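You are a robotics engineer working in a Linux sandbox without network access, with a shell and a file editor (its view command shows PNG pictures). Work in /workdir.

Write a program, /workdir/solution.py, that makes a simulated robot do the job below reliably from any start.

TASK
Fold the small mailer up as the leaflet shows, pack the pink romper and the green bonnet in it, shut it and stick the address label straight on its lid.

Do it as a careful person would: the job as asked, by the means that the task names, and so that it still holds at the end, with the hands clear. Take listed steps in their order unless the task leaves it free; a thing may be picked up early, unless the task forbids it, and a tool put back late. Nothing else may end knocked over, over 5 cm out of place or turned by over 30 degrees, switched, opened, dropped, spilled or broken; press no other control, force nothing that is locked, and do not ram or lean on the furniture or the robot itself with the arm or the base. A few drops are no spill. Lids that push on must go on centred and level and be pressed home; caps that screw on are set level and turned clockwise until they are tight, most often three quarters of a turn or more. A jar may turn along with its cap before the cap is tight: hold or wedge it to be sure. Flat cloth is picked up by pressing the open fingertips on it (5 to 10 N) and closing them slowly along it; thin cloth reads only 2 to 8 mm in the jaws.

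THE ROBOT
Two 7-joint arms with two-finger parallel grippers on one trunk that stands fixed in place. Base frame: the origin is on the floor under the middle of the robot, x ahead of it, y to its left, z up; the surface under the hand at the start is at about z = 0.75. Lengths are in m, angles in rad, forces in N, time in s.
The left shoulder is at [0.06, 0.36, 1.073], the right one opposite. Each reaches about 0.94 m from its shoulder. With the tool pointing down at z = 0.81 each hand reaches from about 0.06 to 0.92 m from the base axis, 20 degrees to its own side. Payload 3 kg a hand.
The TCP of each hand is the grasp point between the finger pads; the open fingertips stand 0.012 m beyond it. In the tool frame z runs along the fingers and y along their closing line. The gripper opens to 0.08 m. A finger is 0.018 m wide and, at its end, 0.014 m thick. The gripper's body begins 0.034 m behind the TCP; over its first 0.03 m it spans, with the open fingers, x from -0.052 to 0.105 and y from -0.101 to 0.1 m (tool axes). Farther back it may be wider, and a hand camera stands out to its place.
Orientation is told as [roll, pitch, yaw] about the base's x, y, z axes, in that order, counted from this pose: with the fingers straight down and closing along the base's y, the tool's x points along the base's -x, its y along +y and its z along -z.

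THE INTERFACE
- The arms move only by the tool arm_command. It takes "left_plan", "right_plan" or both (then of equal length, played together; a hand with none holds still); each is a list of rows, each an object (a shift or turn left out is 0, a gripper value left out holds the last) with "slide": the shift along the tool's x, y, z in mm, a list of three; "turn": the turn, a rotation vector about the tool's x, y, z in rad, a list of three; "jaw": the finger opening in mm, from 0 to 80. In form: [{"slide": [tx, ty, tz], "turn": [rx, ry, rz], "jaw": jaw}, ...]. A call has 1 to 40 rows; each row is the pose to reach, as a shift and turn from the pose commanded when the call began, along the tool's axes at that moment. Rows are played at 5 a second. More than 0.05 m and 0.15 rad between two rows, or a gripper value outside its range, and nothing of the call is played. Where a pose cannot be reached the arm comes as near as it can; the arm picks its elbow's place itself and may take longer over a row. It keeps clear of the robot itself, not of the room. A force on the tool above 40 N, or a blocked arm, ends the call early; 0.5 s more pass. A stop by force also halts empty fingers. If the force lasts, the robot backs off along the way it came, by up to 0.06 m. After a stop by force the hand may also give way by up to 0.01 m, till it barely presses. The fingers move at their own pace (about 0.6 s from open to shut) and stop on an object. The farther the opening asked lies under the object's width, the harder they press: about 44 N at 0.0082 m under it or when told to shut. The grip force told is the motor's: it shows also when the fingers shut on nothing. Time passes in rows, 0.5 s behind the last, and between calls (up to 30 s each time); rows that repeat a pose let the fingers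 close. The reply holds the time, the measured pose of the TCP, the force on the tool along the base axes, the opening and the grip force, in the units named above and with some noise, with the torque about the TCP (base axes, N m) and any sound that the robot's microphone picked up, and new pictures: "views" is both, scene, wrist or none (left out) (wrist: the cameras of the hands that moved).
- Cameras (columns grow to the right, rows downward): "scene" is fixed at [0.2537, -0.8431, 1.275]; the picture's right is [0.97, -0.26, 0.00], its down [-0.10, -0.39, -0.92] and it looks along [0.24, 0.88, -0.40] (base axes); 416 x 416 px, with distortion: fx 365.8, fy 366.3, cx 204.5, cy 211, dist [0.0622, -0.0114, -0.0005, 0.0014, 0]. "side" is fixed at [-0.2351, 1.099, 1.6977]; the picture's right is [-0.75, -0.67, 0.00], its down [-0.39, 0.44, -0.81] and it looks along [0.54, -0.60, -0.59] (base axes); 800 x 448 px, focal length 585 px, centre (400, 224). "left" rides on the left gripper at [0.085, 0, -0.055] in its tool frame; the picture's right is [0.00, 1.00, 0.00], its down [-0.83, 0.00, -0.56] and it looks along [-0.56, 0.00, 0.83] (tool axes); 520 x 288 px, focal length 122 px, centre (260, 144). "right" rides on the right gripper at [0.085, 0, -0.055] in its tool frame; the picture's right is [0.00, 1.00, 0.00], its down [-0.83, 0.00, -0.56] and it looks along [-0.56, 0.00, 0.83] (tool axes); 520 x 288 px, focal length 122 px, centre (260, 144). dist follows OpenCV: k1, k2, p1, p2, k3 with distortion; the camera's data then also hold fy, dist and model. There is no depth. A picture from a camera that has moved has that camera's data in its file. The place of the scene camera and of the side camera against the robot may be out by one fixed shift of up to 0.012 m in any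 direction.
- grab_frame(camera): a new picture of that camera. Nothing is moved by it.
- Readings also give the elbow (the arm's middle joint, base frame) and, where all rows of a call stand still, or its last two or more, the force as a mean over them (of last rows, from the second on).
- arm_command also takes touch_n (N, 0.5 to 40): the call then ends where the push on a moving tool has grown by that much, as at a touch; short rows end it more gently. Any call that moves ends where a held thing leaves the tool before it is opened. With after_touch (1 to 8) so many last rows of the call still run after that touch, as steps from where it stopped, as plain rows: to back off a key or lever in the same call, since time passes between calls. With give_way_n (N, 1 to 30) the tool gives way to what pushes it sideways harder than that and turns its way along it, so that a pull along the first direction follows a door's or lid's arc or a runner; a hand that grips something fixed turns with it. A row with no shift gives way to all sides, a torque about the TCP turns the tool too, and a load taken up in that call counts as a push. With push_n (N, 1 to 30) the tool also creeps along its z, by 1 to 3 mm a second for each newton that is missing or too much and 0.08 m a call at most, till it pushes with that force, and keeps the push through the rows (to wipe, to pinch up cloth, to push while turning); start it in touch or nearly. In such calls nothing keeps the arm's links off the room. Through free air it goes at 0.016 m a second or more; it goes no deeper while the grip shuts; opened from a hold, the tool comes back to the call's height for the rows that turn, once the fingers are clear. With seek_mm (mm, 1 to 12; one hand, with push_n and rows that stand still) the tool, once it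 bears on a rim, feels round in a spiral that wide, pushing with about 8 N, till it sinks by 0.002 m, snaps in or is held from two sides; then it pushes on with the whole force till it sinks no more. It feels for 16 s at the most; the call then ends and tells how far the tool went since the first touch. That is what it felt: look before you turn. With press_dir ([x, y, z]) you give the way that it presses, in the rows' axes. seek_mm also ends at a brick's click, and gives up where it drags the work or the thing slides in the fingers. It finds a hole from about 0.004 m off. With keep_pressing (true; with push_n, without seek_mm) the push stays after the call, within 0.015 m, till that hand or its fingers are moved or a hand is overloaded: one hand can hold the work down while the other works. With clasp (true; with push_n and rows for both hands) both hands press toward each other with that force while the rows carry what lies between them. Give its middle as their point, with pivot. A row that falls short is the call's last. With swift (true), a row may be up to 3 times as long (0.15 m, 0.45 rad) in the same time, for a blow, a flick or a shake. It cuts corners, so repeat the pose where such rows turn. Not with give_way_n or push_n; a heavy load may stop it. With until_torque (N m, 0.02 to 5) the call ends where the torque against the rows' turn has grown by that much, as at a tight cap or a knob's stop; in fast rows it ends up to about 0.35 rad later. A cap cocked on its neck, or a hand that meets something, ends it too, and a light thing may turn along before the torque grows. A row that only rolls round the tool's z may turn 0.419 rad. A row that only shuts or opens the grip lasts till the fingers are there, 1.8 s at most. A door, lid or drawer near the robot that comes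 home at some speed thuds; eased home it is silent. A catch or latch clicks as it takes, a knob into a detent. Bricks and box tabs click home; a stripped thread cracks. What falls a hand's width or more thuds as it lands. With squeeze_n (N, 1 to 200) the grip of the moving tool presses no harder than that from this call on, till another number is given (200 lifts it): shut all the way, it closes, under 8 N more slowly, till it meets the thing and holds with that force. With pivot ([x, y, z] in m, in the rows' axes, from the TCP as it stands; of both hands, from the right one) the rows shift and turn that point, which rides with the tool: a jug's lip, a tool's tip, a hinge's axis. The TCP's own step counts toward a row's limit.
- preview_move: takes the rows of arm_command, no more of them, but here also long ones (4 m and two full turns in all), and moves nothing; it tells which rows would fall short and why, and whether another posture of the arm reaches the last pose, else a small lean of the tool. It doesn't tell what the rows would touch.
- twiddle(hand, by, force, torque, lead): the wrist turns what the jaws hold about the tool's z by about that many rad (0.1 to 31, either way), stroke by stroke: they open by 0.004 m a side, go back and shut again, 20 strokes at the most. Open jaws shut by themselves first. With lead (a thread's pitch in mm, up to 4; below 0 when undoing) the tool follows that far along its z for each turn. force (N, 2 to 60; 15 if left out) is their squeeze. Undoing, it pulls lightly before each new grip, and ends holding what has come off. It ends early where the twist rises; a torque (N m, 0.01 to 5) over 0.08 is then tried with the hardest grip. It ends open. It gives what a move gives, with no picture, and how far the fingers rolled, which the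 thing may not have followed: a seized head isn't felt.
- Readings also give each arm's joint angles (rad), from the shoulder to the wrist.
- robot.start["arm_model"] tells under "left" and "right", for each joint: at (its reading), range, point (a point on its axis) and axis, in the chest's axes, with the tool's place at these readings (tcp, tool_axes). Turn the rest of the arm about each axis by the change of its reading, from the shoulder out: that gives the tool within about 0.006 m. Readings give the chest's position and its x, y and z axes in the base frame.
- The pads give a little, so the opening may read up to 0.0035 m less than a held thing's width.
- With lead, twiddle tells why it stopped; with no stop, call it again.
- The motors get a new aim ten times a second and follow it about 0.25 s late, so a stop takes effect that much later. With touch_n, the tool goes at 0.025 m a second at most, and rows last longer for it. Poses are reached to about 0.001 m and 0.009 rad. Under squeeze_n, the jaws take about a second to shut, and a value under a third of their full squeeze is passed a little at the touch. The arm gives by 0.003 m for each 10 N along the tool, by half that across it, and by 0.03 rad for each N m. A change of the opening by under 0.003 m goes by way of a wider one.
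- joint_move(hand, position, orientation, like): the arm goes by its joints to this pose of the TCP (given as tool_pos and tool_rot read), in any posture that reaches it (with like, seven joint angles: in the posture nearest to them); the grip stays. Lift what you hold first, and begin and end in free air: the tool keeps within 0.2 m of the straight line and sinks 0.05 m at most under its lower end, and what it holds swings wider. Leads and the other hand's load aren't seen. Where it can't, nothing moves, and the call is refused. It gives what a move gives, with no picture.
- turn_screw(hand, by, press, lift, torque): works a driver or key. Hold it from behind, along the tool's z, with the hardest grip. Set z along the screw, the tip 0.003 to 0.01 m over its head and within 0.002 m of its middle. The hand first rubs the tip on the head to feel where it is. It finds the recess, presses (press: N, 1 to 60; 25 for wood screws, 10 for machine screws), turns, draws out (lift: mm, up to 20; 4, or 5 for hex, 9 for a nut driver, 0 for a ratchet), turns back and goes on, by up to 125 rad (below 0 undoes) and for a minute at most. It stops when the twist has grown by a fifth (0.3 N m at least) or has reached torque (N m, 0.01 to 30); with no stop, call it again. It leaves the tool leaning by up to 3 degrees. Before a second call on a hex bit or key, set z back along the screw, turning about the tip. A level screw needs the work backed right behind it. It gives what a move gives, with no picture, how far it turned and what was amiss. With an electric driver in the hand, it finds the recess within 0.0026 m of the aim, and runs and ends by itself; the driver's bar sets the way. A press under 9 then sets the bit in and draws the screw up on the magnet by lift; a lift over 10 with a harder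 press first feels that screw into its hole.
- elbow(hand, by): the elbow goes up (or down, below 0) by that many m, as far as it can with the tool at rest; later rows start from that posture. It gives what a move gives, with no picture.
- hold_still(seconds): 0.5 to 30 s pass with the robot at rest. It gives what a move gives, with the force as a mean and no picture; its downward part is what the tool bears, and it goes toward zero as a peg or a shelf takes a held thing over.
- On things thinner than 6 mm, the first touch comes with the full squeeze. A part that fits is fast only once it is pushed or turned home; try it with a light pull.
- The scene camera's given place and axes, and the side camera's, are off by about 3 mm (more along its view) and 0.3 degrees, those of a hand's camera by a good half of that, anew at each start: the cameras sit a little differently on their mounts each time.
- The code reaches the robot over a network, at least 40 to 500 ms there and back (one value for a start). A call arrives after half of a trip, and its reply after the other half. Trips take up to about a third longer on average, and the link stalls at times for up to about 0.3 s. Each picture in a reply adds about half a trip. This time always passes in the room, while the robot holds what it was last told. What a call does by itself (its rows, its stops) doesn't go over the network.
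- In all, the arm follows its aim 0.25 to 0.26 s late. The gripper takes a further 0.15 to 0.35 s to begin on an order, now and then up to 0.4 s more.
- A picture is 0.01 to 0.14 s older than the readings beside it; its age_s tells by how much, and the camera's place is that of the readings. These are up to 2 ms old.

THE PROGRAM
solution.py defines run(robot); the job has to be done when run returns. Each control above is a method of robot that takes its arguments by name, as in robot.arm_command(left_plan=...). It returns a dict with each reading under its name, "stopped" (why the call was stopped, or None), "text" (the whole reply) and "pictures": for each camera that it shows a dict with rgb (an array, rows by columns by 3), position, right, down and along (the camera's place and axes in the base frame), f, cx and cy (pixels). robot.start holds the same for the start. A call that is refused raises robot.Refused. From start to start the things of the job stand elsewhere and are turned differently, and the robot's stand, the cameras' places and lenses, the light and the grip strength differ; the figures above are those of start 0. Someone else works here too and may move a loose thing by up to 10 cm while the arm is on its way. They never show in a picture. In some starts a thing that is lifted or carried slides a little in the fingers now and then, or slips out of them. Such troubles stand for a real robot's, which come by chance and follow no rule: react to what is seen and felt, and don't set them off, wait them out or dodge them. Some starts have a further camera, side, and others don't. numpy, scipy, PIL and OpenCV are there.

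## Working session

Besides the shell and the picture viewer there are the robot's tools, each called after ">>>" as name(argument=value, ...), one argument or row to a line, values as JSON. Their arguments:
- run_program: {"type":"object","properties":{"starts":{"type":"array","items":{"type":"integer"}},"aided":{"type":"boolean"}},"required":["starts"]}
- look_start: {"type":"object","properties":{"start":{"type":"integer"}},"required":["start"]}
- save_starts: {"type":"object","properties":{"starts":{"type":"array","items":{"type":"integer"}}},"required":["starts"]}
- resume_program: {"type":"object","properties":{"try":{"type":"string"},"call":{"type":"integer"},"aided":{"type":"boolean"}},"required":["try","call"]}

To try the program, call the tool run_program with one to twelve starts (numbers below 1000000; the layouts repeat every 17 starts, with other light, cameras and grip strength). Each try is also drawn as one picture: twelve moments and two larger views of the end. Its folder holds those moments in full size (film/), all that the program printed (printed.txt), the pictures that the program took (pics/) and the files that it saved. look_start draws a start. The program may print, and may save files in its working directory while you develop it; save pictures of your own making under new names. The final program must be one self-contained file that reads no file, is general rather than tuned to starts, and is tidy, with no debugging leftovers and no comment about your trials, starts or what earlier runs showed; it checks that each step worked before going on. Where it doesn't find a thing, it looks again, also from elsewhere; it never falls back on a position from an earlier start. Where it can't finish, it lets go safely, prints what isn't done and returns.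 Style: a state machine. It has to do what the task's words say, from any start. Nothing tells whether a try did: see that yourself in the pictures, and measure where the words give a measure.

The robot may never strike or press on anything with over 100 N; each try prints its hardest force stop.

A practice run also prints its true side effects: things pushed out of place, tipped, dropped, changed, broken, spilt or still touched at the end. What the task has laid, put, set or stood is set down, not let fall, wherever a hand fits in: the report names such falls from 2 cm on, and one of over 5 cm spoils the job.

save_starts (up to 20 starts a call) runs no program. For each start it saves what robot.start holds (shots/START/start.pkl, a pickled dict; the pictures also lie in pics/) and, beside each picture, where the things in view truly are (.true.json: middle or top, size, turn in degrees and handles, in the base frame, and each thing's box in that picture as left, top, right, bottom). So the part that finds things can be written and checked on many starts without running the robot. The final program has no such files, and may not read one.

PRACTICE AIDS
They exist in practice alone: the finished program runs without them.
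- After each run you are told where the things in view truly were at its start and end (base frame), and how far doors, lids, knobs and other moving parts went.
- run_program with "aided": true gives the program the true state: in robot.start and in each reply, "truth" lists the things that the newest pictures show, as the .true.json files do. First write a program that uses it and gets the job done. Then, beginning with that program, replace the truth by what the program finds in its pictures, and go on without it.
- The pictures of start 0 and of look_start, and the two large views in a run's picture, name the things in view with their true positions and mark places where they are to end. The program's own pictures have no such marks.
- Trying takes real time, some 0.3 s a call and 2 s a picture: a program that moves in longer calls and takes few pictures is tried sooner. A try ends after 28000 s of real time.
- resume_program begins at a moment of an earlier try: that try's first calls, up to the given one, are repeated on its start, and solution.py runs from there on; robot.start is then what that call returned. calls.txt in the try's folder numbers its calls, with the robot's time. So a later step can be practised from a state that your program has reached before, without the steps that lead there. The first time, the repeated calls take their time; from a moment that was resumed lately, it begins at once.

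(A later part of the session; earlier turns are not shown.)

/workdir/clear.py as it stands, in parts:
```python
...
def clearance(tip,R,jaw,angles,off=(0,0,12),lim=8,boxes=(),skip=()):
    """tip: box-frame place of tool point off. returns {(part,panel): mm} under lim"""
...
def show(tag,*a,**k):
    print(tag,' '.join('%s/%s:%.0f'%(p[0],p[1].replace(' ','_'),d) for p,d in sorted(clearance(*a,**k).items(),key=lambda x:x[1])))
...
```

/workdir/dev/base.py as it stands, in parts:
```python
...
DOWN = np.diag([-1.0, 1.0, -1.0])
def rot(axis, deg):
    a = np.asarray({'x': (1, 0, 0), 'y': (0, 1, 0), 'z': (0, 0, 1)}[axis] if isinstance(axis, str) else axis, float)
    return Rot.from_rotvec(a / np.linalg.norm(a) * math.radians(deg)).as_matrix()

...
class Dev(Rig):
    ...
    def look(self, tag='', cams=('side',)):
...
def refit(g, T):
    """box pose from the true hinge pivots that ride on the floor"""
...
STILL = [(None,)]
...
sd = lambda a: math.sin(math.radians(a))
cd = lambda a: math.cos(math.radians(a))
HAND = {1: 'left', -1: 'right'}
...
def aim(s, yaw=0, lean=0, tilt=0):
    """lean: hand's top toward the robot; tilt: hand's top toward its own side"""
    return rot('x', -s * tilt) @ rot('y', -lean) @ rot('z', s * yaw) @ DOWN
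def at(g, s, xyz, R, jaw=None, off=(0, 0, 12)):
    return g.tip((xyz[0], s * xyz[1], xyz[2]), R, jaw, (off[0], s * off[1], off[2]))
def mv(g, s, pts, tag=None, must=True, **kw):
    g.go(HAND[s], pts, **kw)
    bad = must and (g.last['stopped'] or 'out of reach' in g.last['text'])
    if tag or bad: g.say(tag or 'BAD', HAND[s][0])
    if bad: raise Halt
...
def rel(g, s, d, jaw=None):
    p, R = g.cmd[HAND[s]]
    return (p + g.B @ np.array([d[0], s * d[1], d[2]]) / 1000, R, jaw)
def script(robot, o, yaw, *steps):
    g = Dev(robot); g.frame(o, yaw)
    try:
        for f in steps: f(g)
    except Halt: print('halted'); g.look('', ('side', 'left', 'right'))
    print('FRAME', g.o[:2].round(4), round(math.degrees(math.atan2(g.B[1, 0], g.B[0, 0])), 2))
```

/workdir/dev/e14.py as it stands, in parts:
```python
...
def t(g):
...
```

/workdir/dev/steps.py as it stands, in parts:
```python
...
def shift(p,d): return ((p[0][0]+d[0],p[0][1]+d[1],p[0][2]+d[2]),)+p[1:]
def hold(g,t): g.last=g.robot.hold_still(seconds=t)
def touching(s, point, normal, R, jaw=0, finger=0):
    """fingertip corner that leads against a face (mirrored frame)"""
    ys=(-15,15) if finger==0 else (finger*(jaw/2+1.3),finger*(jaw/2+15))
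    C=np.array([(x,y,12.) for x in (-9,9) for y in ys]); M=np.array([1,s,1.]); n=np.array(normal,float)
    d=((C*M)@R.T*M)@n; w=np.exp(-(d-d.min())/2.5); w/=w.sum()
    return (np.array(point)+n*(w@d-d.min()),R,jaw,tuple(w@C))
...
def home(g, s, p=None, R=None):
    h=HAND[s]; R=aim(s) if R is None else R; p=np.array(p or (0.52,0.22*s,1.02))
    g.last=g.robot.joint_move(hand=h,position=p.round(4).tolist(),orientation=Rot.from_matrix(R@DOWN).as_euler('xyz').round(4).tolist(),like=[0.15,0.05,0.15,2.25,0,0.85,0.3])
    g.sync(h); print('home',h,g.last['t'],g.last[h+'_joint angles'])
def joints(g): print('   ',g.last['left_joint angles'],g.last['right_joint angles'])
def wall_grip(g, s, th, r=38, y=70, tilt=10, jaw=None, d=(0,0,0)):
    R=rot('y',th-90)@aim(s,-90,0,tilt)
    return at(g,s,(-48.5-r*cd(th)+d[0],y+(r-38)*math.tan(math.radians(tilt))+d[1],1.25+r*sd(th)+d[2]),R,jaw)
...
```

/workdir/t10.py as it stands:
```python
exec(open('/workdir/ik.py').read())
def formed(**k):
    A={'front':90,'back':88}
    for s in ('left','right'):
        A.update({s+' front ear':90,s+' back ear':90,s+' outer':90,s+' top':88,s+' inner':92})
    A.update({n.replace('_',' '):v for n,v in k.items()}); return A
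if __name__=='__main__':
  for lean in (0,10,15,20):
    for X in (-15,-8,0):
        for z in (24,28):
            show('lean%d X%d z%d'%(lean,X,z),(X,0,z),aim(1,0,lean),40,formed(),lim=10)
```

```bash
cd /workdir && cat > dev/steps2.py <<'EOF'
def thing(g, n, cams=('left',)):
    T=g.look('',cams); t=T.get(n)
    if t is None: print('   not seen',n); return None
    if 'corners' in t: print('   ',n,[np.round(g.B.T@(np.array(c)-g.o)*1000).astype(int).tolist() for c in t['corners']+[t['centre']]],t['top_z'])
    else: print('   ',n,np.round(g.B.T@(np.array(t['centre'])-g.o)*1000).tolist(),t['size'],t['yaw'],t['tilt'])
    return t
def pack(g, n, z, jaw=36):
    s=1; t=thing(g,n)
    def over(t,h,j=jaw):
        yaw=(t['yaw']-90-18+150)%180-150; R=rot('z',yaw)@DOWN
        return (np.array(t['centre'][:2]+[0.75+h/1000])-R@[0,0,0.012],R,j)
    mv(g,s,[over(t,130)]+STILL); t=thing(g,n)
    mv(g,s,[over(t,130),over(t,30)]+STILL); mv(g,s,[over(t,2)],'touch',must=False,step=0.004,touch_n=3)
    mv(g,s,STILL*4,'push',push_n=7,must=False)
    mv(g,s,[(None,None,j) for j in np.linspace(jaw,0,9)[1:]]+STILL*2,'shut',push_n=7,must=False)
    mv(g,s,[rel(g,s,(0,0,30)),rel(g,s,(0,0,120))]+STILL,'lift',step=0.02,must=False); thing(g,n)
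    R=aim(s,-18,7)
    mv(g,s,[at(g,s,(-30,150,130),R),at(g,s,(-10,0,130),R),at(g,s,(-8,0,100),R)]+STILL); thing(g,n,('left',))
    mv(g,s,[at(g,s,(-8,0,z),R)]+STILL*2,'in',step=0.015,must=False); thing(g,n,('left','side'))
    mv(g,s,[(None,None,30)]); mv(g,s,[at(g,s,(-12,0,110),R),at(g,s,(-30,60,180),R)],step=0.025); thing(g,n)
def lid_point(ph, u, n=0): return np.array([48.5-u*sd(ph)+n*cd(ph),0,66.25+u*cd(ph)+n*sd(ph)])
def wing_touch(s, ph, om, w, u, R, gap=0):
    f=lambda k: lid_point(ph,u,-w*sd(om)+k*cd(om))+[0,91.5+w*cd(om)+k*sd(om),0]
    p=f(1.25+gap); return touching(s,p,f(2.25+gap)-p,R)
def tuck_face(ph, ta, v, gap=0):
    a=ph+ta; n=np.array([cd(a),0,sd(a)])
    return lid_point(ph,93.5)+v*np.array([-sd(a),0,cd(a)])+(1.25+gap)*n, n
def tuck_touch(s, ph, ta, v, y, R, gap=0):
    p,n=tuck_face(ph,ta,v,gap); return touching(s,p+[0,y,0],n,R)
EOF
cat > t12.py <<'EOF'
exec(open('/workdir/t10.py').read().split("if __name__")[0]); exec(open('dev/steps.py').read()); exec(open('dev/steps2.py').read())
SK=('left front ear','right front ear','left outer','right outer','left inner','right inner','left back ear','right back ear')
for yaw,lean,tilt in ((80,0,55),(70,10,55),(60,15,50),(83,21,55),(60,20,40)):
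    print('--',yaw,lean,tilt); R=aim(1,yaw,lean,tilt)
    for om in (0,30,60,90,115,138):
        p,_,_,off=wing_touch(1,0,om,42,48,R)
        show(' om%d'%om,p,R,0,formed(back=90,left_wing=om,tuck=52),off=off,lim=9,skip=SK)
# holder
for y,tilt,r in ((70,25,48),(60,25,48),(25,10,48),(15,10,48)):
    R=aim(1,-90,0,tilt); p=(-48.5,y+(r-38)*math.tan(math.radians(tilt)),1.25+r)
    for ta,om in (((60,0),(85,0),(105,0)) if y>40 else ((52,82),(45,90))):
        show('hold y%d t%d ta%d'%(y,tilt,ta),p,R,3,formed(back=86,left_wing=om,tuck=ta),off=(0,0,0),lim=10,skip=SK+('front',))
EOF
python3 t12.py
```

```text
-- 80 0 55
 om0 tip+/left_wing:0 fin+/left_wing:0
 om30 tip+/left_wing:0 fin+/left_wing:6
 om60 tip+/left_wing:0 tip-/left_wing:6
 om90 tip-/left_wing:0 tip+/left_wing:1
 om115 tip-/left_wing:0 tip+/left_wing:8
 om138 palm/lid:0 tip-/left_wing:0 palm/left_wing:0 palm/tuck:3
-- 70 10 55
 om0 tip+/left_wing:0 fin+/left_wing:0
 om30 tip+/left_wing:0 fin+/left_wing:4
 om60 tip+/left_wing:0 tip-/left_wing:6
 om90 tip-/left_wing:0 tip+/left_wing:1
 om115 tip-/left_wing:0 tip+/left_wing:7
 om138 tip-/left_wing:0 palm/tuck:0 palm/lid:2 palm/left_wing:5
-- 60 15 50
 om0 tip+/left_wing:0 fin+/left_wing:0 fin-/left_wing:8 tip-/left_wing:8
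 om30 tip+/left_wing:0 fin+/left_wing:2
 om60 tip+/left_wing:0 tip-/left_wing:4 fin+/left_wing:8
 om90 tip-/left_wing:0 tip+/left_wing:2
 om115 tip-/left_wing:0 tip+/left_wing:7 palm/tuck:7
 om138 palm/tuck:0 tip-/left_wing:0 palm/lid:3 palm/left_wing:7
-- 83 21 55
 om0 tip+/left_wing:0 fin+/left_wing:0 fin-/left_wing:8 tip-/left_wing:8
 om30 tip+/left_wing:0 fin+/left_wing:1
 om60 tip+/left_wing:0 fin+/left_wing:8
 om90 tip+/left_wing:0 tip-/left_wing:3
 om115 tip-/left_wing:0 tip+/left_wing:3
 om138 tip-/left_wing:0 tip+/left_wing:8
-- 60 20 40
 om0 tip+/left_wing:0 fin+/left_wing:0 fin-/left_wing:6 tip-/left_wing:6
 om30 tip+/left_wing:0 fin+/left_wing:0 fin-/left_wing:8
 om60 tip+/left_wing:0 tip-/left_wing:4 fin+/left_wing:5 fin-/left_wing:9
 om90 tip-/left_wing:0 tip+/left_wing:3
 om115 palm/tuck:0 tip-/left_wing:0 tip+/left_wing:8
 om138 palm/tuck:0 tip-/left_wing:0 palm/lid:5
hold y70 t25 ta60 palm/left_wing:0 palm/lid:0 fin+/left_top:2 palm/left_top:6 palm/back:8
hold y70 t25 ta85 palm/left_wing:0 palm/lid:0 fin+/left_top:2 palm/left_top:6 palm/back:8
hold y70 t25 ta105 palm/left_wing:0 palm/lid:0 fin+/left_top:2 palm/left_top:6 palm/tuck:7 palm/back:8
hold y60 t25 ta60 palm/lid:0 palm/left_wing:0 palm/left_top:4 palm/back:5 palm/tuck:8
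hold y60 t25 ta85 palm/lid:0 palm/left_wing:0 palm/left_top:4 palm/back:5 palm/tuck:6
hold y60 t25 ta105 palm/lid:0 palm/tuck:0 palm/left_wing:0 palm/left_top:4 palm/back:5
hold y25 t10 ta52 palm/lid:0 palm/tuck:6
hold y25 t10 ta45 palm/lid:0 palm/tuck:6
hold y15 t10 ta52 palm/lid:0 palm/tuck:6
hold y15 t10 ta45 palm/lid:0 palm/tuck:6
```

```bash
cd /workdir && cat >> dev/steps2.py <<'EOF'
def grip2(g, s, y, tilt, th=88, r=48):
    W=lambda r,d=(0,0,0),jaw=None: wall_grip(g,s,th,r,y,tilt,jaw,d)
    mv(g,s,[W(150,(-25,0,0),26),W(80,(-6,0,0))]); mv(g,s,[W(r,(-4,0,0))]+STILL,step=0.015)
    mv(g,s,[(None,None,0)]); mv(g,s,[W(r),W(r,(0,0,-3))]+STILL,'gripped',step=0.004)
def release2(g, s, y, tilt, th=88, r=48):
    W=lambda r,d=(0,0,0),jaw=None: wall_grip(g,s,th,r,y,tilt,jaw,d)
    mv(g,s,[W(r),(None,None,22)]); mv(g,s,[W(85,(-3,0,0)),W(150,(-30,0,0)),W(190,(-50,50,0))],step=0.03)
def tuck_crease(g, s, ph=0):
    R=aim(s); p=lambda ta,gap=0,v=46: at(g,s,*tuck_touch(s,ph,ta,v,22,R,gap))
    mv(g,s,[at(g,s,(-20,90,270),R,0),at(g,s,(85,30,270),R,0),p(0,22)]+STILL)
    mv(g,s,[p(t) for t in (0,15,30,45,60,75,90,100)]+STILL*2,'t100',step=0.008); g.look('',(HAND[s],'scene'))
    mv(g,s,[p(t) for t in (85,65,45)]+[p(45,25),rel(g,s,(20,60,90))],step=0.025); g.look('rest',('scene',))
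def wing(g, s, ph=0, t=20):
    R=aim(s,83,21,55); p=lambda om,gap=0,w=42: wing_touch(s,ph,om,w,48,R,gap); A=lambda P: [at(g,s,*q) for q in P]
    mv(g,s,A([shift(p(0,24),(0,75,70)),shift(p(0,24),(0,40,20)),p(0,24)])+STILL,'w0'); joints(g)
    mv(g,s,A([p(o) for o in (0,15,30,45,60,75,90,105,120,132,142)])+STILL*2,'w135',step=0.008); g.look('',(HAND[s],'scene')); hold(g,t)
    mv(g,s,A([p(120),p(95),p(70),p(70,25),shift(p(70,25),(-10,50,50))]),step=0.025); g.look('rest',(HAND[s],'scene'))
EOF
cat > dev/e15.py <<'EOF'
def run(robot):
    script(robot,(0.552,-0.0357),1.1,t)
def t(g):
    g.jaw['left']=30; g.jaw['right']=30
    pack(g,'pink romper',28); pack(g,'green bonnet',32)
    home(g,1); refit(g,g.look('',('left','scene')))
    grip2(g,-1,64,25); g.look('',('right',)); tuck_crease(g,1); wing(g,1)
EOF
cat dev/base.py dev/steps.py dev/steps2.py dev/e15.py > solution.py
```

```text
(no output)
```

>>> resume_program(
  try="041_start9",
  call=220,
  aided=true,
)

```text
start 9: the program ran to its end; ended at 489 s after 30 calls; force stops 1, the hardest at 40 N; side effects: none; picture: runs/043_start9/film.png
truly, at the start (base frame, m): small mailer middle [0.488, -0.049, 0.751], turned -91.0 degrees; pink romper middle [0.526, 0.274, 0.758], turned 7.0 degrees; small mailer inside top [0.492, -0.049, 0.753], turned -91.0 degrees; green bonnet middle [0.495, 0.393, 0.759], turned 9.0 degrees; address label middle [0.458, -0.452, 0.825], turned -81.0 degrees; small mailer left inner wall middle [0.492, 0.158, 0.751], turned to -0.0 degrees (shut 90.0, open 0.0); small mailer left wall top middle [0.491, 0.123, 0.751], turned to -0.0 degrees (shut 90.0, open 0.0); small mailer left outer wall middle [0.49, 0.087, 0.751], turned to -0.0 degrees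 (shut 90.0, open 0.0); small mailer left back ear middle [0.57, 0.071, 0.751], turned to 0.0 degrees (shut 90.0, open 0.0); small mailer right back ear middle [0.565, -0.171, 0.751], turned to 0.0 degrees (shut 90.0, open 0.0); small mailer right lid wing middle [0.646, -0.167, 0.751], turned to 0.0 degrees (shut 90.0, open 0.0); small mailer left front ear middle [0.411, 0.074, 0.751], turned to -0.0 degrees (shut 90.0, open 0.0); small mailer right wall top middle [0.485, -0.221, 0.751], turned to -0.0 degrees (shut 90.0, open 0.0); small mailer right inner wall middle [0.484, -0.256, 0.751], turned to -0.0 degrees (shut 90.0, open 0.0); small mailer right outer wall middle [0.485, -0.185, 0.751], turned to -0.0 degrees (shut 90.0, open 0.0); small mailer left lid wing middle [0.65, 0.064, 0.751], turned to 0.0 degrees (shut 90.0, open 0.0)
truly, at the end (base frame, m): small mailer middle [0.552, -0.036, 0.751], turned -89.0 degrees; pink romper middle [0.504, 0.217, 0.758], turned 3.0 degrees; small mailer inside top [0.556, -0.036, 0.753], turned -89.0 degrees; green bonnet middle [0.508, 0.395, 0.759]; address label middle [0.458, -0.452, 0.825], turned -81.0 degrees; small mailer right lid wing middle [0.611, -0.15, 0.863], turned to 0.2 degrees (shut 90.0, open 0.0); small mailer right wall top middle [0.554, -0.136, 0.817], turned to 83.3 degrees (shut 90.0, open 0.0); small mailer tuck flap middle [0.614, -0.034, 0.939], turned to -0.8 degrees (shut 90.0, open 0.0); small mailer right outer wall middle [0.554, -0.139, 0.784], turned to 89.6 degrees (shut 90.0, open 0.0); small mailer lid middle [0.608, -0.035, 0.863], turned to 0.2 degrees (shut 90.0, open 0.0); bagged navy top middle [0.767, 0.377, 0.782], turned -88.0 degrees; small mailer front wall middle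 [0.503, -0.037, 0.784], turned to 89.6 degrees (shut 90.0, open 0.0); small mailer back wall middle [0.603, -0.035, 0.784], turned to 85.7 degrees (shut 90.0, open 0.0); label feeder middle [0.501, -0.445, 0.787], turned -81.0 degrees; small mailer left lid wing middle [0.606, 0.081, 0.863], turned to 0.0 degrees (shut 90.0, open 0.0); small mailer left wall top middle [0.55, 0.065, 0.817], turned to 87.9 degrees (shut 90.0, open 0.0)
truly, parts that move: small mailer left inner wall turns from 90 (shut) to 0 (open) degrees: -0 at the start, -0 to 91.4 on the way, 91.4 at the end; small mailer left wall top turns from 90 (shut) to 0 (open) degrees: -0 at the start, -0 to 87.9 on the way, 87.9 at the end; small mailer left outer wall turns from 90 (shut) to 0 (open) degrees: -0 at the start, -0 to 89.6 on the way, 89.6 at the end; small mailer left back ear turns from 90 (shut) to 0 (open) degrees: 0 at the start, 0 to 0 on the way, 0 at the end; small mailer right back ear turns from 90 (shut) to 0 (open) degrees: 0 at the start, 0 to 89.4 on the way, 89.4 at the end; small mailer right lid wing turns from 90 (shut) to 0 (open) degrees: 0 at the start, 0 to 0.2 on the way, 0.2 at the end; small mailer left front ear turns from 90 (shut) to 0 (open) degrees: -0 at the start, -0 to -0 on the way, -0 at the end; small mailer right wall top turns from 90 (shut) to 0 (open) degrees: -0 at the start, -0 to 83.3 on the way, 83.3 at the end
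  LOOK  liw=91 low=90 lwt=88 rbe=89 riw=96 row=90 rwt=83 tf=-1 box[-0.0, -0.0, 1.0] yaw1 tilt0
    pink romper [-20.0, 310.0, 8.0] [0.148, 0.053, 0.017] 7.0 0
  LOOK  liw=91 low=90 lwt=88 riw=96 row=90 rwt=83 tf=-1 box[-0.0, -0.0, 1.0] yaw1 tilt0
    pink romper [-20.0, 310.0, 8.0] [0.148, 0.053, 0.017] 7.0 0
touch t=453 l(-20.4 310.8 2.6) F(-0.5 -0.3 -0.3) w36.6 g0
push t=455 l(-20.1 310.9 0.4) F(-2.5 1.3 7.5) w35.9 g0
shut t=457 l(-19.7 310.9 0.4) F(-1.1 0.2 2.4) w8.0 g0 STOP row 6 (left hand): the force on the tool passed its limit at 40 N (the readings are from after the stop); the commanded
lift t=459 l(-19.8 310.6 120.5) F(0.1 -1.3 -1.7) w0.1 g30
  LOOK  fw=90 liw=91 low=90 lwt=88 row=90 rwt=83 tf=-1 box[-0.0, -0.0, 1.0] yaw1 tilt0
    pink romper [-43.0, 254.0, 8.0] [0.148, 0.053, 0.017] 3.0 0
  LOOK  bw=86 fw=90 liw=91 low=90 lwt=88 riw=96 row=90 rwt=83 tf=-1 box[-0.0, -0.0, 1.0] yaw1 tilt0
    pink romper [-43.0, 254.0, 8.0] [0.148, 0.053, 0.017] 3.0 0
in t=466 l(-8.3 -0.1 27.8) F(-0.1 0.2 -0.1) w0.1 g30
  LOOK  bw=86 fw=90 liw=91 low=90 lwt=88 riw=96 row=90 rwt=83 box[-0.0, -0.0, 1.0] yaw1 tilt0
    pink romper [-43.0, 254.0, 8.0] [0.148, 0.053, 0.017] 3.0 0
  LOOK  bw=86 fw=90 liw=91 low=90 lwt=88 riw=96 rwt=83 tf=-1 box[-0.0, -0.0, 1.0] yaw1 tilt0
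    pink romper [-43.0, 254.0, 8.0] [0.148, 0.053, 0.017] 3.0 0
  LOOK  bw=86 fw=90 liw=91 low=90 lwt=88 riw=96 rwt=83 tf=-1 box[-0.0, -0.0, 1.0] yaw1 tilt0
    green bonnet [-49.0, 430.0, 9.0] [0.148, 0.053, 0.018] 9.0 3
  LOOK  bw=86 fw=90 riw=96 row=90 rwt=83 tf=-1 box[-0.0, -0.0, 1.0] yaw1 tilt0
    green bonnet [-49.0, 430.0, 9.0] [0.148, 0.053, 0.018] 9.0 3
touch t=478 l(-47.7 428.8 12.4) F(-0.9 1.2 2.5) w35.9 g0 STOP row 7 (left hand): the force on the tool changed by as much as was asked; the commanded pose now lies on the row's line
push t=480 l(-47.7 429.3 9.8) F(0.3 -0.0 4.0) w35.9 g0
shut t=485 l(-47.6 429.2 8.1) F(0.1 0.6 7.5) w1.2 g38
lift t=487 l(-48.8 429.3 126.7) F(-0.0 -0.2 -0.3) w0.6 g39
  LOOK  bw=86 fw=90 lwt=88 row=90 rwt=83 tf=-1 box[-0.0, -0.0, 1.0] yaw1 tilt0
    green bonnet [[2, 472, 131], [-33, 503, 114], [-113, 388, 94], [-76, 356, 103], [-52, 429, 104]] 0.884
BAD t=488 l(-48.5 427.9 126.8) F(-0.0 -1.5 -0.6) w0.0 g30 STOP row 1 (left hand): the held thing left the tool; the commanded pose is now the measured one
halted
  LOOK  bw=86 fw=90 lwt=88 row=90 rwt=83 tf=-1 box[-0.0, -0.0, 1.0] yaw1 tilt0
FRAME [ 0.552  -0.0357] 1.1
```

```bash
cd /workdir; ls runs/043_start9/pics/*.png | tr '\n' ' '; cd runs/043_start9/pics; python3 - <<'EOF'
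import cv2,glob,numpy as np
L=sorted(glob.glob('*_left.png'))
f=lambda p: cv2.resize(cv2.imread(p)[:260,110:410],None,fx=2,fy=2,interpolation=cv2.INTER_CUBIC)
cv2.imwrite('/workdir/v/a.png',np.vstack([np.hstack([f(L[-3]),f(L[-2])]),np.hstack([f(L[-1]),f(L[-6])])]))
EOF
```

```text
runs/043_start9/pics/259_left.png runs/043_start9/pics/260_left.png runs/043_start9/pics/262_left.png runs/043_start9/pics/268_left.png runs/043_start9/pics/270_left.png runs/043_start9/pics/272_left.png runs/043_start9/pics/273_side.png runs/043_start9/pics/277_left.png runs/043_start9/pics/278_left.png runs/043_start9/pics/280_left.png runs/043_start9/pics/286_left.png runs/043_start9/pics/288_side.png runs/043_start9/pics/289_left.png runs/043_start9/pics/290_right.png 
```

View /workdir/v/a.png

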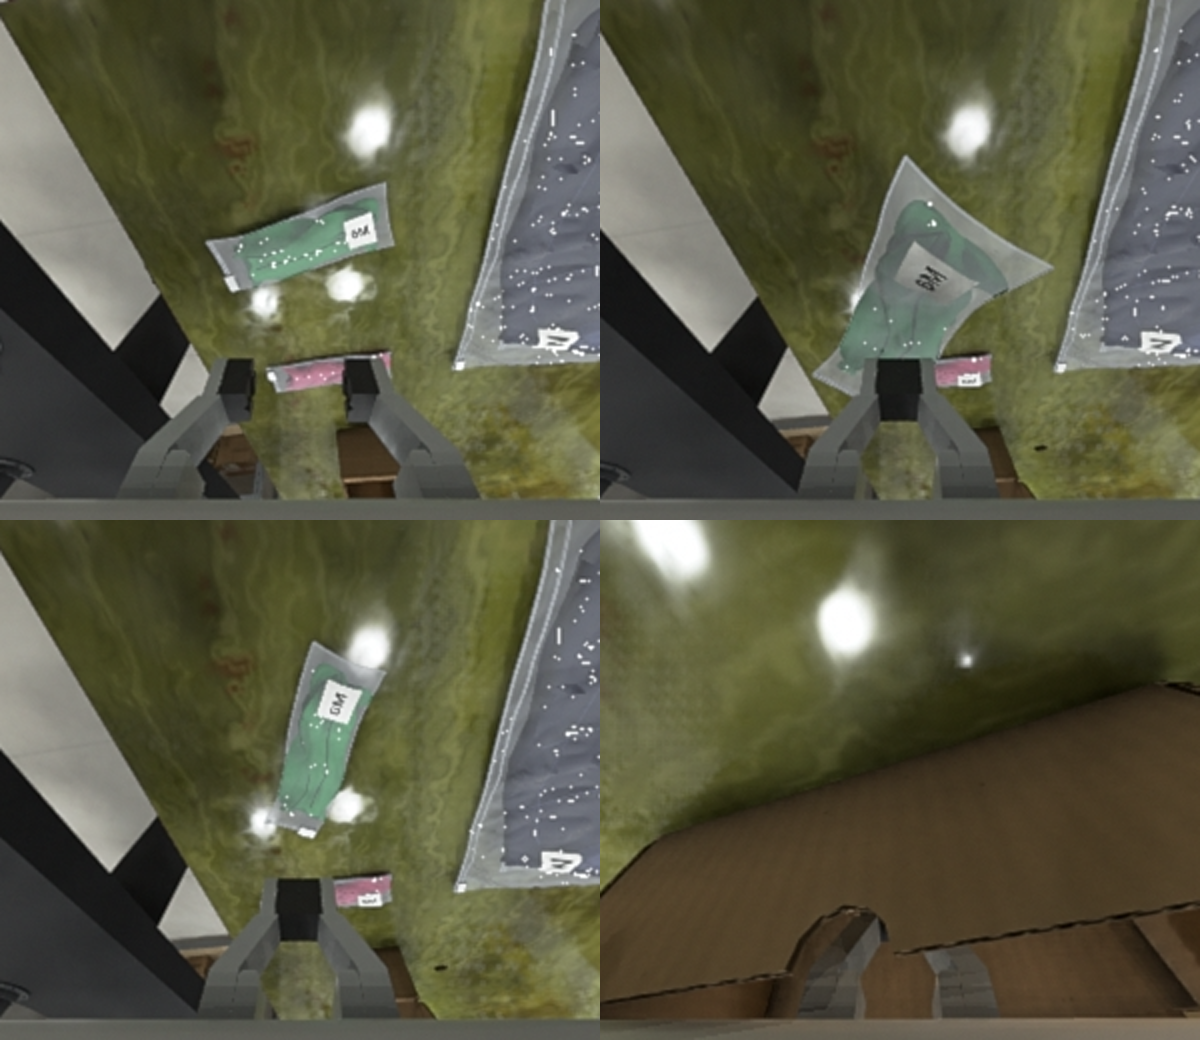

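```bash
cd /workdir && cat > t13.py <<'EOF'
exec(open('/workdir/t10.py').read().split("if __name__")[0])
SK=('left front ear','right front ear','left outer','right outer','left back ear','right back ear','floor')
for lid in (0,-20):
  A=formed(back=88,lid=lid)
  for yaw in (90,):
    for lean,tilt in ((15,0),(22,0),(30,0),(30,15),(38,0),(38,20),(45,20)):
      R=aim(1,yaw,lean,tilt); best=None
      for X in range(-20,30,4):
        for z in range(24,80,3):
            if best and z>=best[0]: break
            if not clearance((X,-25,z),R,20,A,lim=3,skip=SK): best=(z,X); break
      print(lid,yaw,lean,tilt,best)
EOF
time python3 t13.py
```

```text
0 90 15 0 None
0 90 22 0 None
0 90 30 0 (69, -16)
0 90 30 15 (72, -16)
0 90 38 0 (69, -8)
0 90 38 20 (72, -8)
0 90 45 20 (72, 8)
-20 90 15 0 (60, -16)
-20 90 22 0 (54, -4)
-20 90 30 0 (51, 8)
-20 90 30 15 (54, 8)
-20 90 38 0 (60, 8)
-20 90 38 20 (63, 8)
-20 90 45 20 (72, 8)
real	0m14.792s
user	0m14.852s
sys	0m0.076s
```

```bash
cd /workdir && cat > dev/e16.py <<'EOF'
def run(robot):
    script(robot,(0.552,-0.0357),1.1,t)
def pinch(g,n,jaw,N,d=0):
    s=1; t=thing(g,n)
    def over(t,h):
        yaw=(t['yaw']-90+150)%180-150; R=rot('z',yaw)@DOWN
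        return (np.array(t['centre'][:2]+[0.75+h/1000])-R@[0,d/1000,0.012],R,jaw)
    mv(g,s,[over(t,120),over(t,30)]+STILL*3); t=thing(g,n)
    mv(g,s,[over(t,40),over(t,22)]+STILL*2); mv(g,s,[over(t,6)],'touch',must=False,step=0.004,touch_n=3)
    if not g.last['stopped']: return
    mv(g,s,STILL*4,'push',push_n=N,must=False)
    mv(g,s,[(None,None,j) for j in np.linspace(jaw,0,13)[1:]]+STILL*2,'shut',push_n=N,must=False); g.look('',('left',))
    mv(g,s,[rel(g,s,(0,0,40))]+STILL*3,'lift',step=0.01,must=False); thing(g,n)
    mv(g,s,[rel(g,s,(0,40,0)),rel(g,s,(0,0,0))]+STILL*3,'shake',must=False); thing(g,n,('left','scene'))
    mv(g,s,[rel(g,s,(0,0,-30))],must=False); mv(g,s,[(None,None,60)],must=False); mv(g,s,[rel(g,s,(0,0,80))]); thing(g,n)
def t(g):
    g.jaw['left']=30; g.jaw['right']=30
    pinch(g,'pink romper',78,12); pinch(g,'green bonnet',78,10,48)
EOF
cat dev/base.py dev/steps.py dev/steps2.py dev/e16.py > solution.py
```

```text
(no output)
```

>>> resume_program(
  try="041_start9",
  call=220,
  aided=true,
)

```text
start 9: the program ran to its end; ended at 502 s after 34 calls; force stops 0; side effects: none; picture: runs/044_start9/film.png
truly, at the start (base frame, m): small mailer middle [0.488, -0.049, 0.751], turned -91.0 degrees; pink romper middle [0.526, 0.274, 0.758], turned 7.0 degrees; small mailer inside top [0.492, -0.049, 0.753], turned -91.0 degrees; green bonnet middle [0.495, 0.393, 0.759], turned 9.0 degrees; address label middle [0.458, -0.452, 0.825], turned -81.0 degrees; small mailer left inner wall middle [0.492, 0.158, 0.751], turned to -0.0 degrees (shut 90.0, open 0.0); small mailer left wall top middle [0.491, 0.123, 0.751], turned to -0.0 degrees (shut 90.0, open 0.0); small mailer left outer wall middle [0.49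, 0.087, 0.751], turned to -0.0 degrees (shut 90.0, open 0.0); small mailer left back ear middle [0.57, 0.071, 0.751], turned to 0.0 degrees (shut 90.0, open 0.0); small mailer right back ear middle [0.565, -0.171, 0.751], turned to 0.0 degrees (shut 90.0, open 0.0); small mailer right lid wing middle [0.646, -0.167, 0.751], turned to 0.0 degrees (shut 90.0, open 0.0); small mailer left front ear middle [0.411, 0.074, 0.751], turned to -0.0 degrees (shut 90.0, open 0.0); small mailer right wall top middle [0.485, -0.221, 0.751], turned to -0.0 degrees (shut 90.0, open 0.0); small mailer right inner wall middle [0.484, -0.256, 0.751], turned to -0.0 degrees (shut 90.0, open 0.0); small mailer right outer wall middle [0.485, -0.185, 0.751], turned to -0.0 degrees (shut 90.0, open 0.0); small mailer left lid wing middle [0.65, 0.064, 0.751], turned to 0.0 degrees (shut 90.0, open 0.0)
truly, at the end (base frame, m): small mailer middle [0.552, -0.036, 0.751], turned -89.0 degrees; pink romper middle [0.5, 0.219, 0.758]; small mailer inside top [0.556, -0.036, 0.753], turned -89.0 degrees; green bonnet middle [0.487, 0.39, 0.758]; address label middle [0.458, -0.452, 0.825], turned -81.0 degrees; small mailer right lid wing middle [0.611, -0.15, 0.863], turned to 0.2 degrees (shut 90.0, open 0.0); small mailer right wall top middle [0.554, -0.136, 0.817], turned to 83.3 degrees (shut 90.0, open 0.0); small mailer tuck flap middle [0.614, -0.034, 0.939], turned to -0.8 degrees (shut 90.0, open 0.0); small mailer right outer wall middle [0.554, -0.139, 0.784], turned to 89.6 degrees (shut 90.0, open 0.0); small mailer lid middle [0.608, -0.035, 0.863], turned to 0.2 degrees (shut 90.0, open 0.0); small mailer front wall middle [0.503, -0.037, 0.784], turned to 89.6 degrees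 (shut 90.0, open 0.0); small mailer back wall middle [0.603, -0.035, 0.784], turned to 85.7 degrees (shut 90.0, open 0.0); bagged navy top middle [0.767, 0.377, 0.782], turned -88.0 degrees; label feeder middle [0.501, -0.445, 0.787], turned -81.0 degrees; small mailer left wall top middle [0.55, 0.065, 0.817], turned to 87.9 degrees (shut 90.0, open 0.0); small mailer left outer wall middle [0.55, 0.068, 0.784], turned to 89.6 degrees (shut 90.0, open 0.0)
truly, parts that move: small mailer left inner wall turns from 90 (shut) to 0 (open) degrees: -0 at the start, -0 to 91.4 on the way, 91.4 at the end; small mailer left wall top turns from 90 (shut) to 0 (open) degrees: -0 at the start, -0 to 87.9 on the way, 87.9 at the end; small mailer left outer wall turns from 90 (shut) to 0 (open) degrees: -0 at the start, -0 to 89.6 on the way, 89.6 at the end; small mailer left back ear turns from 90 (shut) to 0 (open) degrees: 0 at the start, 0 to 0 on the way, 0 at the end; small mailer right back ear turns from 90 (shut) to 0 (open) degrees: 0 at the start, 0 to 89.4 on the way, 89.4 at the end; small mailer right lid wing turns from 90 (shut) to 0 (open) degrees: 0 at the start, 0 to 0.2 on the way, 0.2 at the end; small mailer left front ear turns from 90 (shut) to 0 (open) degrees: -0 at the start, -0 to -0 on the way, -0 at the end; small mailer right wall top turns from 90 (shut) to 0 (open) degrees: -0 at the start, -0 to 83.3 on the way, 83.3 at the end
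.0] [0.148, 0.053, 0.017] 3.0 0
touch t=453 l(-43.8 253.9 12.7) F(-0.1 0.0 2.9) w78.4 g0 STOP row 4 (left hand): the force on the tool changed by as much as was asked; the commanded pose now lies on the row's line
push t=455 l(-42.9 253.9 7.0) F(-0.4 0.3 6.4) w78.4 g0
shut t=464 l(-41.5 253.5 6.4) F(-0.2 -0.1 11.8) w6.0 g14
  LOOK  bw=86 fw=90 liw=91 low=90 lwt=88 row=90 rwt=83 tf=-1 box[-0.0, -0.0, 1.0] yaw1 tilt0
lift t=466 l(-43.4 253.9 41.2) F(-0.5 0.3 -0.5) w2.5 g39
  LOOK  bw=86 fw=90 liw=91 low=90 lwt=88 row=90 rwt=83 tf=-1 box[-0.0, -0.0, 1.0] yaw1 tilt0
    pink romper [[10, 243, 30], [-48, 296, 45], [-87, 254, 37], [-22, 205, 31], [-41, 252, 37]] 0.81
shake t=468 l(-43.3 254.0 41.8) F(1.1 0.1 0.1) w2.4 g39
  LOOK  bw=86 fw=90 liw=91 low=90 lwt=88 row=90 rwt=83 tf=-1 box[-0.0, -0.0, 1.0] yaw1 tilt0
    pink romper [[12, 247, 27], [-49, 296, 45], [-87, 253, 37], [-17, 207, 28], [-40, 252, 37]] 0.811
  LOOK  fw=90 liw=91 low=90 lwt=88 riw=96 row=90 rwt=83 tf=-1 box[-0.0, -0.0, 1.0] yaw1 tilt0
    pink romper [[23, 226, 7], [27, 276, 6], [-120, 272, 6], [-113, 223, 5], [-46, 256, 8]] 0.771
  LOOK  fw=90 liw=91 low=90 lwt=88 riw=96 row=90 rwt=83 tf=-1 box[-0.0, -0.0, 1.0] yaw1 tilt0
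    green bonnet [-49.0, 430.0, 9.0] [0.148, 0.053, 0.018] 9.0 3
  LOOK  bw=86 fw=90 low=90 lwt=88 row=90 rwt=83 tf=-1 box[-0.0, -0.0, 1.0] yaw1 tilt0
    green bonnet [-49.0, 430.0, 9.0] [0.148, 0.053, 0.018] 9.0 3
touch t=479 l(-97.6 424.3 9.1) F(-0.2 0.2 1.8) w78.1 g0 STOP row 4 (left hand): the force on the tool changed by as much as was asked; the commanded pose now lies on the row's line
push t=481 l(-96.9 424.1 4.8) F(0.5 -0.3 6.0) w78.1 g0
shut t=492 l(-96.2 423.9 5.3) F(1.2 0.8 10.7) w6.9 g9
  LOOK  bw=86 fw=90 low=90 lwt=88 row=90 rwt=83 tf=-1 box[-0.0, -0.0, 1.0] yaw1 tilt0
lift t=495 l(-97.9 424.2 41.4) F(-0.2 0.1 0.1) w6.2 g7
  LOOK  bw=86 fw=90 low=90 lwt=88 row=90 rwt=83 tf=-1 box[-0.0, -0.0, 1.0] yaw1 tilt0
    green bonnet [[4, 417, 5], [-5, 466, 4], [-117, 434, 43], [-109, 399, 51], [-63, 429, 27]] 0.809
shake t=497 l(-96.8 424.4 42.8) F(-0.2 -0.2 -0.3) w6.2 g7
  LOOK  bw=86 fw=90 low=90 lwt=88 row=90 rwt=83 tf=-1 box[-0.0, -0.0, 1.0] yaw1 tilt0
    green bonnet [[5, 415, 5], [-4, 465, 4], [-116, 434, 44], [-107, 399, 54], [-62, 428, 28]] 0.811
  LOOK  bw=86 fw=90 low=90 lwt=88 row=90 rwt=83 tf=-1 box[-0.0, -0.0, 1.0] yaw1 tilt0
    green bonnet [[19, 411, 9], [13, 462, 9], [-132, 442, 7], [-127, 396, 10], [-57, 427, 8]] 0.769
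FRAME [ 0.552  -0.0357] 1.1
```

```bash
cd /workdir/runs/044_start9/pics; python3 - <<'EOF'
import cv2,glob,numpy as np
L=sorted(glob.glob('*_left.png')); print(L)
f=lambda p: cv2.resize(cv2.imread(p)[40:260,110:410],None,fx=1.5,fy=1.5,interpolation=cv2.INTER_CUBIC)
I=[f(p) for p in L[-11:]]; I=I[:3]+I[4:5]+I[7:]
I+= [I[0]*0]*(9-len(I))
cv2.imwrite('/workdir/v/a.png',np.vstack([np.hstack(I[k:k+3]) for k in (0,3,6)]))
EOF
```

```text
['259_left.png', '260_left.png', '262_left.png', '267_left.png', '269_left.png', '272_left.png', '277_left.png', '278_left.png', '280_left.png', '285_left.png', '288_left.png', '290_left.png', '295_left.png']
```

View /workdir/v/a.png

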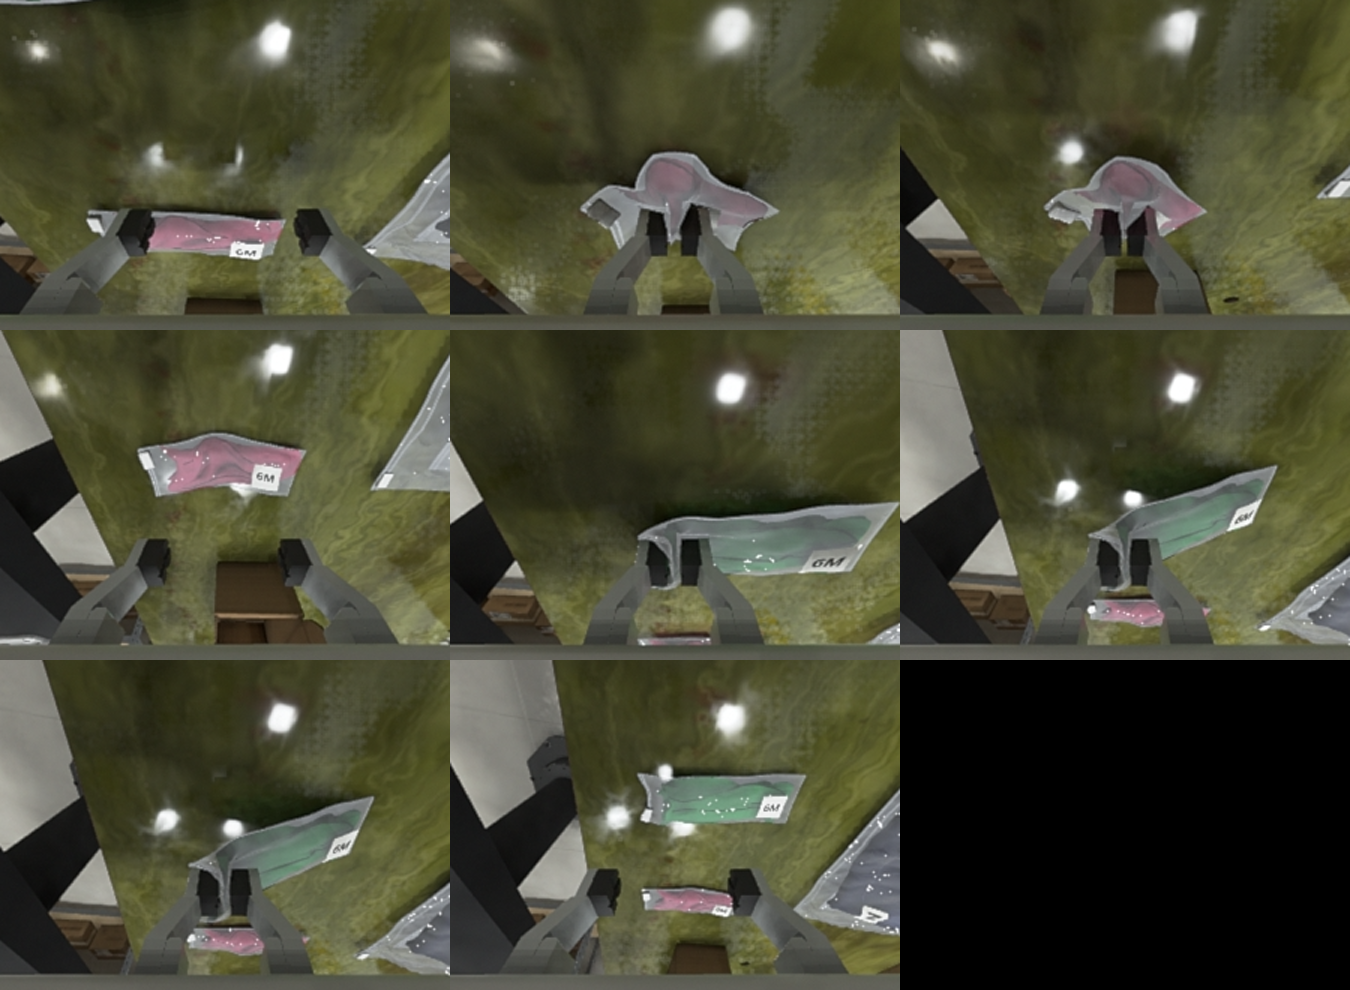

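```bash
cd /workdir; python3 - <<'EOF'
s=open('dev/steps2.py').read()
a=s.index('def pack'); b=s.index('def lid_point')
s=s[:a]+'''def pack(g, n, z):
    s=1; t=thing(g,n)
    def over(t,h):
        yaw=(t['yaw']-90+125)%180-125; R=rot('z',yaw)@DOWN
        return (np.array(t['centre'][:2]+[0.75+h/1000])-R@[0,-0.048,0.012],R,78)
    mv(g,s,[over(t,130),over(t,40)]+STILL); t=thing(g,n)
    mv(g,s,[over(t,40),over(t,20)]+STILL); mv(g,s,[over(t,4)],'touch',must=False,step=0.004,touch_n=3)
    mv(g,s,STILL*3+[(None,None,j) for j in (62,46,30,15,0)]+STILL,'shut',push_n=10,must=False)
    mv(g,s,[rel(g,s,(0,0,40))]+STILL,'lift',step=0.015)
    mv(g,s,[rel(g,s,(0,0,130))]); thing(g,n)
    R=aim(s,-6,13)
    mv(g,s,[at(g,s,(-25,170,175),R),at(g,s,(-10,25,175),R)]+STILL,'over'); thing(g,n,('left','scene'))
    mv(g,s,[at(g,s,(-8,25,z+55),R),at(g,s,(-8,40,z+22),R),at(g,s,(-8,48,z),R)]+STILL*2,'in',step=0.02,must=False); thing(g,n,('left','side'))
    mv(g,s,[(None,None,44)]); mv(g,s,[at(g,s,(-12,45,110),R),at(g,s,(-30,60,180),R)],step=0.025); thing(g,n)
'''+s[b:]
open('dev/steps2.py','w').write(s)
EOF
cat > t11.py <<'EOF'
exec(open('/workdir/t10.py').read().split("if __name__")[0])
for lean,yaw,z,j in ((13,-6,28,44),(13,-6,30,44),(11,-10,29,44)):
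    show('lean%d yaw%d z%d'%(lean,yaw,z),(-8,48,z),aim(1,yaw,lean,0),j,formed(),lim=14,skip=('left front ear','right front ear','left outer','right outer','left back ear','right back ear'))
EOF
python3 t11.py; sed -i "s/pack(g,'pink romper',28); pack(g,'green bonnet',32)/pack(g,'pink romper',30); pack(g,'green bonnet',33)/" dev/e15.py; cat dev/base.py dev/steps.py dev/steps2.py dev/e15.py > solution.py
```

```text
lean13 yaw-6 z28 palm/front:0 fin+/left_top:0 fin+/left_inner:0 palm/left_top:2 palm/left_inner:3 tip+/left_inner:9 pilot/tuck:11 pilot/lid:11
lean13 yaw-6 z30 fin+/left_top:0 fin+/left_inner:0 palm/front:2 palm/left_top:4 palm/left_inner:5 tip+/left_inner:9 pilot/tuck:11 pilot/lid:12
lean11 yaw-10 z29 fin+/left_top:0 fin+/left_inner:0 palm/front:1 palm/left_top:4 palm/left_inner:5 tip+/left_inner:9 pilot/tuck:11 pilot/lid:11
```

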